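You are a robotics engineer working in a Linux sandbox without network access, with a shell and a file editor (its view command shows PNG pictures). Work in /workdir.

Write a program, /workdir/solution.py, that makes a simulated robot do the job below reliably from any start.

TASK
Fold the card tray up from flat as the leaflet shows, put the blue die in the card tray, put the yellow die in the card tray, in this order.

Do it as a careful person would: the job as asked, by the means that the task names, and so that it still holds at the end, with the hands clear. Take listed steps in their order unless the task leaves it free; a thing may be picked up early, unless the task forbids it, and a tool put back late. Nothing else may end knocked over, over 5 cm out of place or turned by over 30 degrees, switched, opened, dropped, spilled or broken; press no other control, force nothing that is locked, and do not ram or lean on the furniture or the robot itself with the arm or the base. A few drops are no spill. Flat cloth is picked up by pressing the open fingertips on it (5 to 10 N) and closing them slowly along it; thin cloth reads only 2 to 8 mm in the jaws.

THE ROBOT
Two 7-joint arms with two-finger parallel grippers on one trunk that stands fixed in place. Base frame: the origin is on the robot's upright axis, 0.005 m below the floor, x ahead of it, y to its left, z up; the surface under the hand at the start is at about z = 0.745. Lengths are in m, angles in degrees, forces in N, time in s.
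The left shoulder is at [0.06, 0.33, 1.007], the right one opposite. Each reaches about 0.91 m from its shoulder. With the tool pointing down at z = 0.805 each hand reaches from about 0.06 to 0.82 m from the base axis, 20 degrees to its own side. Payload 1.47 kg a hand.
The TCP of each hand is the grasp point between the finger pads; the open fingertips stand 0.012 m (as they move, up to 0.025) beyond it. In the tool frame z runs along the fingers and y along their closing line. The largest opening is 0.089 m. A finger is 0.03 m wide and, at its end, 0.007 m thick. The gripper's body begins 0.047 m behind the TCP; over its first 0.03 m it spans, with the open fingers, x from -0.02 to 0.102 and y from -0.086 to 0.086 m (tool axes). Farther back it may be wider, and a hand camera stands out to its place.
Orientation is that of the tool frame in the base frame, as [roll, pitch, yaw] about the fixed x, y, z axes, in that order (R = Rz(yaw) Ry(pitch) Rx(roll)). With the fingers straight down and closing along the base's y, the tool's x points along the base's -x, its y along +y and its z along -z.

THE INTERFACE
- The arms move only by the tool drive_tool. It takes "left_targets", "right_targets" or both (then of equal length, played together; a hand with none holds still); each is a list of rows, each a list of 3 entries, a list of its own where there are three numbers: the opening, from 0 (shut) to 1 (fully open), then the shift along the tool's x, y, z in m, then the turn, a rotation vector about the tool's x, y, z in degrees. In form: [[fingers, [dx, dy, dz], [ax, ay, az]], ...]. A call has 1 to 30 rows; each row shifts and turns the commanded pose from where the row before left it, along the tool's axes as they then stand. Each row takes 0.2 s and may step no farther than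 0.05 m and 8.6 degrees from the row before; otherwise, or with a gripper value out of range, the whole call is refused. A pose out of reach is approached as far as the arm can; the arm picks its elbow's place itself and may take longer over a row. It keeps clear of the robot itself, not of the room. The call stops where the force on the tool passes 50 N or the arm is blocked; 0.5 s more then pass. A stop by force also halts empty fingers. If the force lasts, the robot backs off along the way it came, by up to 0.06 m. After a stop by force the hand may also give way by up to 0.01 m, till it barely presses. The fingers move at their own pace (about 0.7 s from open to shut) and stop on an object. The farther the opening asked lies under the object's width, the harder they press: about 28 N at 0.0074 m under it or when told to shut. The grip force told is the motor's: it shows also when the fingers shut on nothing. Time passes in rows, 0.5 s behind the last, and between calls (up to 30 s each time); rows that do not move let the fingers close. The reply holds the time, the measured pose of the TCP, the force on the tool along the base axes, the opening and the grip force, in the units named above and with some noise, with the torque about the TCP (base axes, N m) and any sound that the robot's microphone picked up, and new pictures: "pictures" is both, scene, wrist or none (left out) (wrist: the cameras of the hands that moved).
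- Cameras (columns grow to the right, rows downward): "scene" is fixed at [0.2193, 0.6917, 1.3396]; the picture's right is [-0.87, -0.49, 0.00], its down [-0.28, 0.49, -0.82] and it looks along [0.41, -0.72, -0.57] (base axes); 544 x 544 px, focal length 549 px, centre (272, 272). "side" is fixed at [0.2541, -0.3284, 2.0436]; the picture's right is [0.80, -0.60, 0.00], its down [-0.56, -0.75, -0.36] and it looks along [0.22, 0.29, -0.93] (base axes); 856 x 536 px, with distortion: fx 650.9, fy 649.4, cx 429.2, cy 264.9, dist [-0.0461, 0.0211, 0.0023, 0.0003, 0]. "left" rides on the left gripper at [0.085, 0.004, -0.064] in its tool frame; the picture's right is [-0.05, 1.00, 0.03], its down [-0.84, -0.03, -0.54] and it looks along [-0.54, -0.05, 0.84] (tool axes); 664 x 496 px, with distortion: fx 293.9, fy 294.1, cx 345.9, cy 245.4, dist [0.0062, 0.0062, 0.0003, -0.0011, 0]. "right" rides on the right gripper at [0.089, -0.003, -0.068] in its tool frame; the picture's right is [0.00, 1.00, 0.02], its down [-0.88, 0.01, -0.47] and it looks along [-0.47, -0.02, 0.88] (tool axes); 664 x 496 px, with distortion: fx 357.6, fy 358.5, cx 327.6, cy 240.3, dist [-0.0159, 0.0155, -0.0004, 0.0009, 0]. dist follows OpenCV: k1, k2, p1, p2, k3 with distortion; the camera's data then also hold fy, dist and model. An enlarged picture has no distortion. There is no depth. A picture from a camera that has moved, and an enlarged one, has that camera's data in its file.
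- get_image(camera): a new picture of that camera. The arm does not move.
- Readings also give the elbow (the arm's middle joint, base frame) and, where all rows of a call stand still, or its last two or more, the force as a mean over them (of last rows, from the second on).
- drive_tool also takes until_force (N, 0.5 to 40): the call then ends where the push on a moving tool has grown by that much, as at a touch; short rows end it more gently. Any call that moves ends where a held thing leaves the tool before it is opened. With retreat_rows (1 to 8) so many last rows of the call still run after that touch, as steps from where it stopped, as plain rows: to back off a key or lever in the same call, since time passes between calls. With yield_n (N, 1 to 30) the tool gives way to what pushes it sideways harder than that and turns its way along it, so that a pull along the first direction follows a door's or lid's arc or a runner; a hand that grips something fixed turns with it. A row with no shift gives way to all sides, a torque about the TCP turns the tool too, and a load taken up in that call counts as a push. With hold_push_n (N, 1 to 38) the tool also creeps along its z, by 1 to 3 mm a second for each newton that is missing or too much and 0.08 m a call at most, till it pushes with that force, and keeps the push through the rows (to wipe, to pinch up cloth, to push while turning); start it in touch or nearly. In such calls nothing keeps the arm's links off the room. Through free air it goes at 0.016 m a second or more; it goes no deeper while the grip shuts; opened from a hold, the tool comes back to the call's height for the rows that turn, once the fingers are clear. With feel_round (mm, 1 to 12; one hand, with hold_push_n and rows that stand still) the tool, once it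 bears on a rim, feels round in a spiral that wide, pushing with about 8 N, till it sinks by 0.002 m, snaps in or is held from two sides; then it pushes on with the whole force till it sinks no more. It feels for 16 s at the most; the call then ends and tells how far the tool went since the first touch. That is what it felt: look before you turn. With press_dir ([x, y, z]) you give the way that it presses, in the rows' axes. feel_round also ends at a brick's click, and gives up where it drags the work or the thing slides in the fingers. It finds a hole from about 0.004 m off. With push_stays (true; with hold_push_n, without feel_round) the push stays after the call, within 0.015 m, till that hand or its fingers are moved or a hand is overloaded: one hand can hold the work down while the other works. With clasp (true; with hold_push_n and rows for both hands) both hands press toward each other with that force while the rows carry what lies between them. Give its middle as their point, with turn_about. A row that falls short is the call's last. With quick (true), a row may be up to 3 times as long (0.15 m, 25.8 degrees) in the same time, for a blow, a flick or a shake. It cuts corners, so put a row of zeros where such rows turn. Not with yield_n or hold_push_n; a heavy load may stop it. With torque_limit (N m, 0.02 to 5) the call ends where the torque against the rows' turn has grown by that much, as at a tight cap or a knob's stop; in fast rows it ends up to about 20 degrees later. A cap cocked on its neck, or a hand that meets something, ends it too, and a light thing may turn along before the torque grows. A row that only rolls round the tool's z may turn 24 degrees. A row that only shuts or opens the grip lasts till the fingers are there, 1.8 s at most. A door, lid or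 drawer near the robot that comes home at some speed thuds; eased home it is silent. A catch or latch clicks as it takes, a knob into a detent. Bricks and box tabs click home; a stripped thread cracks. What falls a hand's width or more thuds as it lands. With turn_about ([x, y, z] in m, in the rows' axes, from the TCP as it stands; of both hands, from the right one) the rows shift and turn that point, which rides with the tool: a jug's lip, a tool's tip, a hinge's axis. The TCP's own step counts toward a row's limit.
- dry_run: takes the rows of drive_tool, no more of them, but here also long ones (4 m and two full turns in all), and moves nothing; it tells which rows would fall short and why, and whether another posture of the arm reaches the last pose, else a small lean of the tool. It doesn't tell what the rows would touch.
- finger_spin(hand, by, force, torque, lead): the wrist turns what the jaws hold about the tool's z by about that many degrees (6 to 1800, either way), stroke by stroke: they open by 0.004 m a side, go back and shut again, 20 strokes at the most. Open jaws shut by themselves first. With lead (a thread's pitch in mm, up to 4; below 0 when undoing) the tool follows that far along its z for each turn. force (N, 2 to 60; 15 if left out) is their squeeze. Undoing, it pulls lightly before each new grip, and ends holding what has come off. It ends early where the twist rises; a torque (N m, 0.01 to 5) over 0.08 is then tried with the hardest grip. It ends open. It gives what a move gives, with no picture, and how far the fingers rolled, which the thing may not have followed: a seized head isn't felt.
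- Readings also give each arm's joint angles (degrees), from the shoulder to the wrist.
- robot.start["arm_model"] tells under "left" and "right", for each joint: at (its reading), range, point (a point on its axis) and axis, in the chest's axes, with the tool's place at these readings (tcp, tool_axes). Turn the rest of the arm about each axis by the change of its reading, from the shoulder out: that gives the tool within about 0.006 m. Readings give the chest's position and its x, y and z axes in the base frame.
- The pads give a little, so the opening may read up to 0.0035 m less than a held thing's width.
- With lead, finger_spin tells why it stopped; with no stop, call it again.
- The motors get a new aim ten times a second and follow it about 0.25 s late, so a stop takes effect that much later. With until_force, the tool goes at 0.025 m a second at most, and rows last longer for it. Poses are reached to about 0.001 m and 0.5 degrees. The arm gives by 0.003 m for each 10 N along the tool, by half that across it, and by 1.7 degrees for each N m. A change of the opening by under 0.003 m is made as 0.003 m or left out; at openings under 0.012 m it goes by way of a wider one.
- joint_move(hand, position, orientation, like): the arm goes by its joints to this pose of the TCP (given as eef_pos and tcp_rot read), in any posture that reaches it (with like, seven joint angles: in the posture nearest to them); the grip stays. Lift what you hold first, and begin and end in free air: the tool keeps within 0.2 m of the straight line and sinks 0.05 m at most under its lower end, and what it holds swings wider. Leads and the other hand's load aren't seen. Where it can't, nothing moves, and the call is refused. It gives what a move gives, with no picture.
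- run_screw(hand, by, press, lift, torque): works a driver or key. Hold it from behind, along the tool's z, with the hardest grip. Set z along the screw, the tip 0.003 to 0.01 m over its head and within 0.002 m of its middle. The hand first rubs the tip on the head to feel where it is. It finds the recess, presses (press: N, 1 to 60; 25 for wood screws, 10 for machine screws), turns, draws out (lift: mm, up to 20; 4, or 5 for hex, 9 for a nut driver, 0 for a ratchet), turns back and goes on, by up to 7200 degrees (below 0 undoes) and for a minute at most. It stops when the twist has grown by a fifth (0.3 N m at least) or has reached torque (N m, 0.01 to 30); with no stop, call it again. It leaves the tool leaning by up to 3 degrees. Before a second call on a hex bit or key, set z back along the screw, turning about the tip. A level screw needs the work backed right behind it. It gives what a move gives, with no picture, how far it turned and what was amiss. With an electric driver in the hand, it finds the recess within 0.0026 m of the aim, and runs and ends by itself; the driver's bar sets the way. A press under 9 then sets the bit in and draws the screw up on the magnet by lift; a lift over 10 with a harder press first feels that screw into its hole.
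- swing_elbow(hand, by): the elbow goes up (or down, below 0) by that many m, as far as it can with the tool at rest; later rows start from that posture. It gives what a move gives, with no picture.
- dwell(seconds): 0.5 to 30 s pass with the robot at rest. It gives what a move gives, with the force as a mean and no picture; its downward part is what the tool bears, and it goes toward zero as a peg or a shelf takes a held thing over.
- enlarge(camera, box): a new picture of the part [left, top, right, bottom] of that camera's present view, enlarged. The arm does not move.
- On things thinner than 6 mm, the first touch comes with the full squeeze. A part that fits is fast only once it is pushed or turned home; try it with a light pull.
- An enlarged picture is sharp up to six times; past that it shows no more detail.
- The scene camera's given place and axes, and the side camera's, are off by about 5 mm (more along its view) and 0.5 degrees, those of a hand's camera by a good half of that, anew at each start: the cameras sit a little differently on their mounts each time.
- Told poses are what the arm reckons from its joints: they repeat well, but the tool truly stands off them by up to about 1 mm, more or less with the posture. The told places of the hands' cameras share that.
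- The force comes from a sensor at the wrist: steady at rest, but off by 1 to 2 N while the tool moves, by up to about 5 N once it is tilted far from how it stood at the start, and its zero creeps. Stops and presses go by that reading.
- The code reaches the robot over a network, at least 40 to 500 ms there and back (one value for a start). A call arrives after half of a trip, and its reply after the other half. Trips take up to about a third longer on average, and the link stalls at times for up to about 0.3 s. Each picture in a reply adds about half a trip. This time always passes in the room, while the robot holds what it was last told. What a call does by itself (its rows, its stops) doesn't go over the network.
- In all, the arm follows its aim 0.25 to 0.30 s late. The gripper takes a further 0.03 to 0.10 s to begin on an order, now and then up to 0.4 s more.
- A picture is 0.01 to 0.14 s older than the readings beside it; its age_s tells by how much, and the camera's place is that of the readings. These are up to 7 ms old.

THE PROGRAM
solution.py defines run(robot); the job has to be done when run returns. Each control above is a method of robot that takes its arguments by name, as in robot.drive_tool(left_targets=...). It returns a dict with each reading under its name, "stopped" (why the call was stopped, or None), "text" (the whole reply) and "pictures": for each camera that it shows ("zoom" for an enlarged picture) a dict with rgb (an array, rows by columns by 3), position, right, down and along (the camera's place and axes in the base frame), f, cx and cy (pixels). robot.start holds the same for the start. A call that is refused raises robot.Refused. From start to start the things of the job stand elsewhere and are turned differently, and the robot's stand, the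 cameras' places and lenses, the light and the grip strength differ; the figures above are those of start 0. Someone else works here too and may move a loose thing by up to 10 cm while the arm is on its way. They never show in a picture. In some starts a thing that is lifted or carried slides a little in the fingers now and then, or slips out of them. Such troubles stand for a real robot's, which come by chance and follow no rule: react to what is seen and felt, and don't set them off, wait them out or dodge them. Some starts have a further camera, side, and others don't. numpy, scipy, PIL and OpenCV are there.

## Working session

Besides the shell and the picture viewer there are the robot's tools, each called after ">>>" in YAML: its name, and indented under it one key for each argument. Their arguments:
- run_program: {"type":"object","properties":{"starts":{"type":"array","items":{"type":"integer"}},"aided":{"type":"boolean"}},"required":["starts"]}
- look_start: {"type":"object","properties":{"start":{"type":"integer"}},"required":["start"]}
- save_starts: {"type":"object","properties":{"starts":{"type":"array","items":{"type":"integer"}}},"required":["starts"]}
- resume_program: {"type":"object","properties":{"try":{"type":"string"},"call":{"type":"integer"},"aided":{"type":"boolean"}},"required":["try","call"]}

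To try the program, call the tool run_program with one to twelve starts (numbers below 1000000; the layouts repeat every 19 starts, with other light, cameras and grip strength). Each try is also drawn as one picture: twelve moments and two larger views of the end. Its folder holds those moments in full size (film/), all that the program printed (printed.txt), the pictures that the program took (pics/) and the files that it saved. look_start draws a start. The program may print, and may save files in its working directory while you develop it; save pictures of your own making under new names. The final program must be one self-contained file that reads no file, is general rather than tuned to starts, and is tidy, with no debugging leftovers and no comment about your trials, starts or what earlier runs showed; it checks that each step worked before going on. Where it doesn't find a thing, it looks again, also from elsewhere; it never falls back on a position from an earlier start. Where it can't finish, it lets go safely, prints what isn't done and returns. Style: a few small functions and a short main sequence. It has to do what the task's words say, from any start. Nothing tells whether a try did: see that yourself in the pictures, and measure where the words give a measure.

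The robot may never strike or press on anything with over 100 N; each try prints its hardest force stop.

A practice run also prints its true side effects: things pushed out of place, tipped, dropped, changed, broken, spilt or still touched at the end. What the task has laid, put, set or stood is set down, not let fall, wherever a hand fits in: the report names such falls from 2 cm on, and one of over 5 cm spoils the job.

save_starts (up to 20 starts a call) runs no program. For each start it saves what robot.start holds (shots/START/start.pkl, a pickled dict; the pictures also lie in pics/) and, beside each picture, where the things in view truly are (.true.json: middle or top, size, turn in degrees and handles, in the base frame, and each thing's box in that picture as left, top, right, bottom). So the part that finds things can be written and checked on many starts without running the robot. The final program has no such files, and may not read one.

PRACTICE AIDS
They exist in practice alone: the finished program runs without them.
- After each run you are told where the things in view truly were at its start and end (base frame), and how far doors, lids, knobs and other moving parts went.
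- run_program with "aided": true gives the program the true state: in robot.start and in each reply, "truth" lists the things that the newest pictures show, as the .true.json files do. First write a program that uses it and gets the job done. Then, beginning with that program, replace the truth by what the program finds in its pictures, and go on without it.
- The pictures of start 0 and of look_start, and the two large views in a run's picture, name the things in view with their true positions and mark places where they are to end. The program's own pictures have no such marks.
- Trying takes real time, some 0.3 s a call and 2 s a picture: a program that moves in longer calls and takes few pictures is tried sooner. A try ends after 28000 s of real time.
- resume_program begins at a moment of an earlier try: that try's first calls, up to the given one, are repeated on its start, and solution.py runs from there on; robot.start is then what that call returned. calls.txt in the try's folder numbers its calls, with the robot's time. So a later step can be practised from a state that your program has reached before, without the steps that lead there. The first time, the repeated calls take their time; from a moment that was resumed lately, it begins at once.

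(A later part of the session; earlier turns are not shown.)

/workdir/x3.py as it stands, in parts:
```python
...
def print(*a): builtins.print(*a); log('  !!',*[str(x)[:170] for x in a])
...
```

```bash
cd /workdir && cmp solution.py final.py && wc -l solution.py && ls -d runs/042_start* && python3 -c "
from PIL import Image, ImageDraw
import glob
fs=sorted(glob.glob('runs/042_start*/film.png'))
print(len(fs), Image.open(fs[0]).size)
W,H=540,400
M=Image.new('RGB',(W*4,H*3))
for i,f in enumerate(fs):
    im=Image.open(f).convert('RGB').crop((690,600,1230,1000))
    ImageDraw.Draw(im).text((4,385),f.split('/')[1],fill=(255,0,0))
    M.paste(im,((i%4)*W,(i//4)*H))
M.save('end_montage_042.png')
"
```

```text
1028 solution.py
runs/042_start114213
runs/042_start154343
runs/042_start194759
runs/042_start247143
runs/042_start332511
runs/042_start38032
runs/042_start422230
runs/042_start570034
runs/042_start57058
runs/042_start779017
runs/042_start85636
runs/042_start959613
12 (1280, 1000)
```

View /workdir/end_montage_042.png

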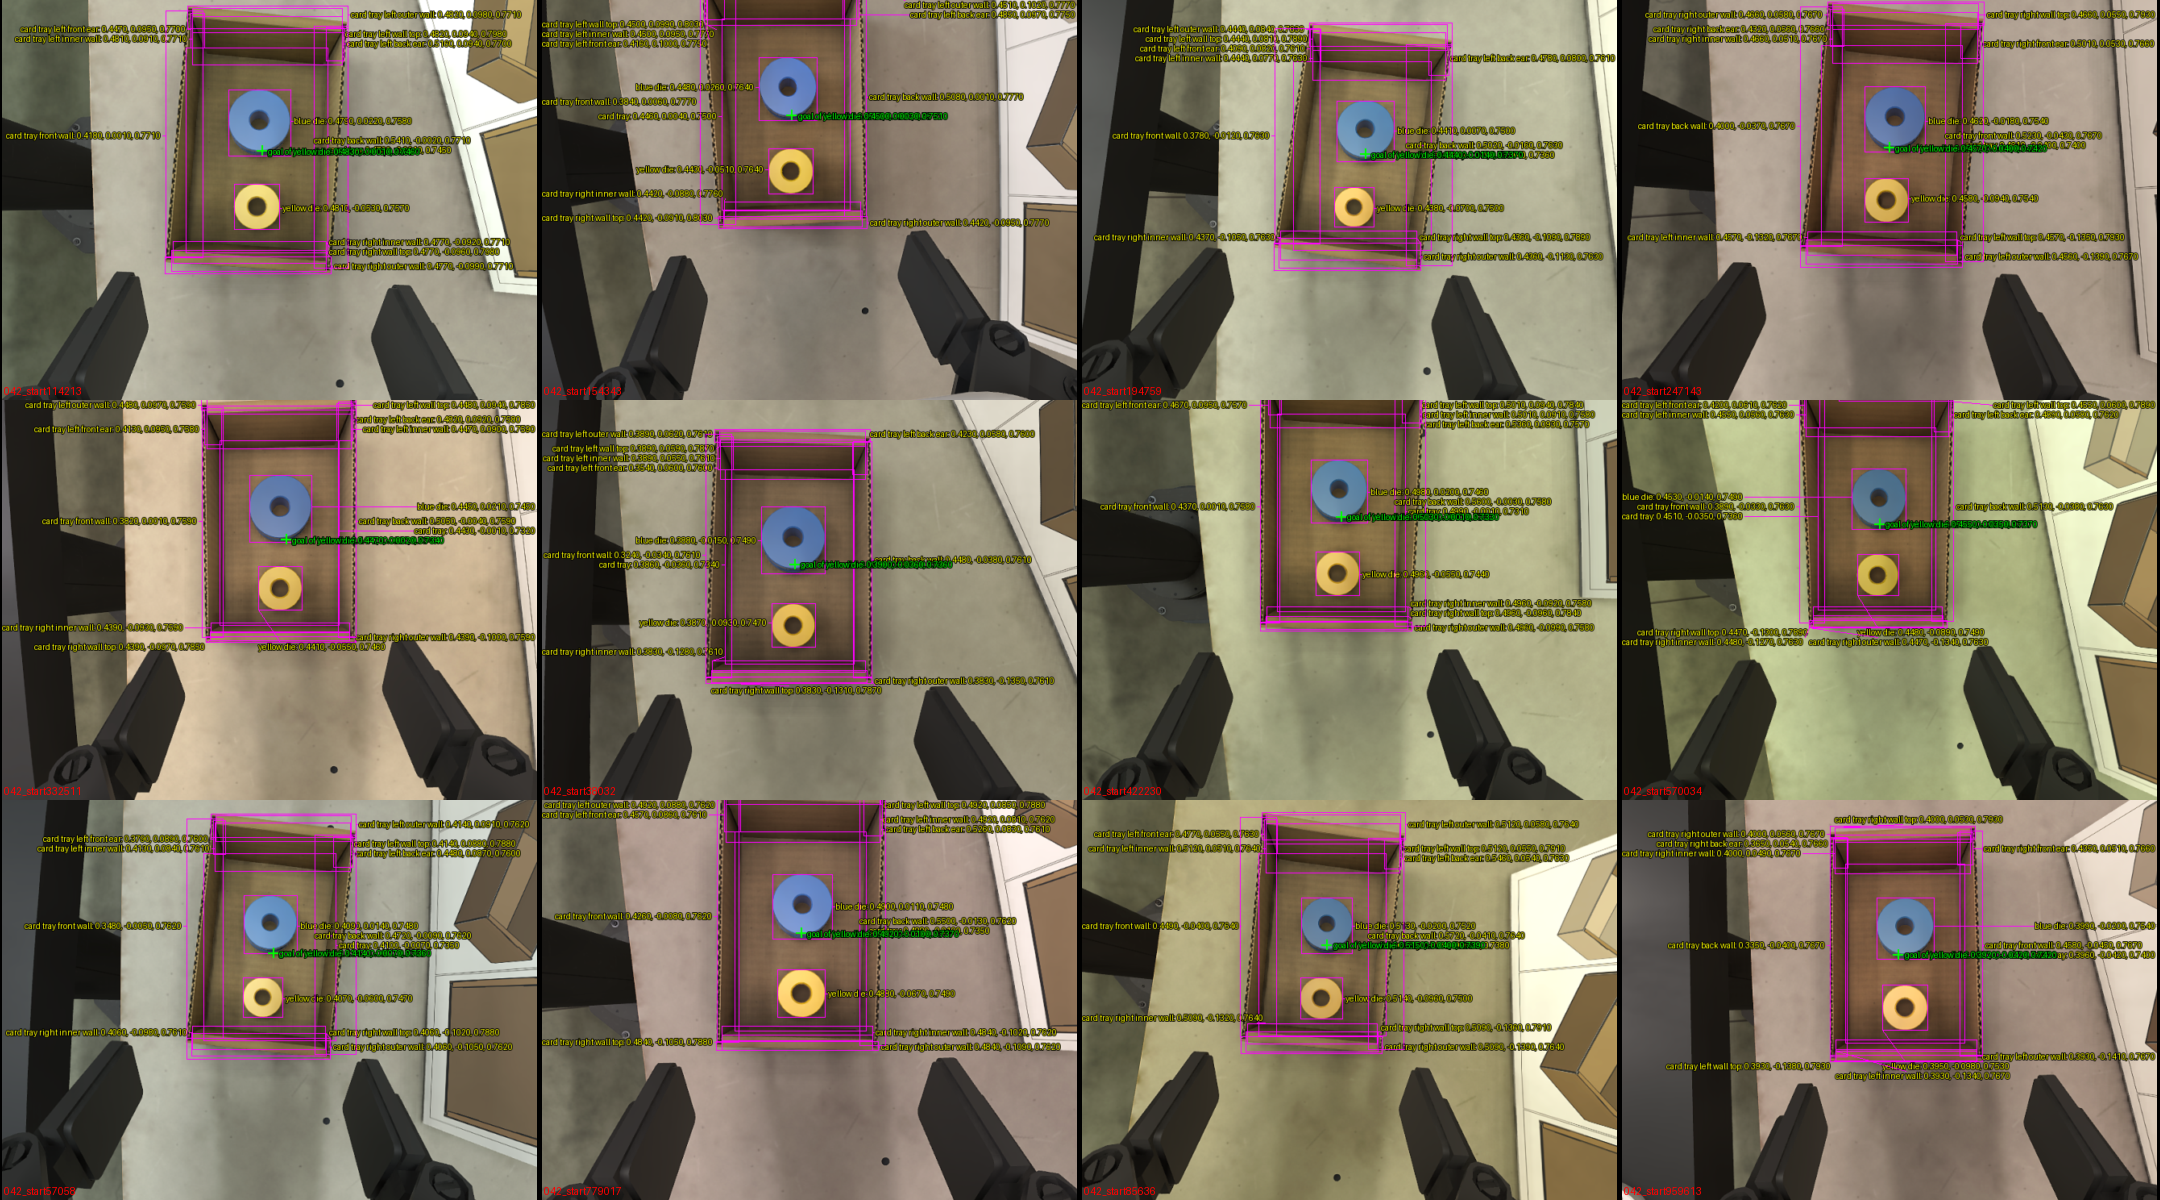

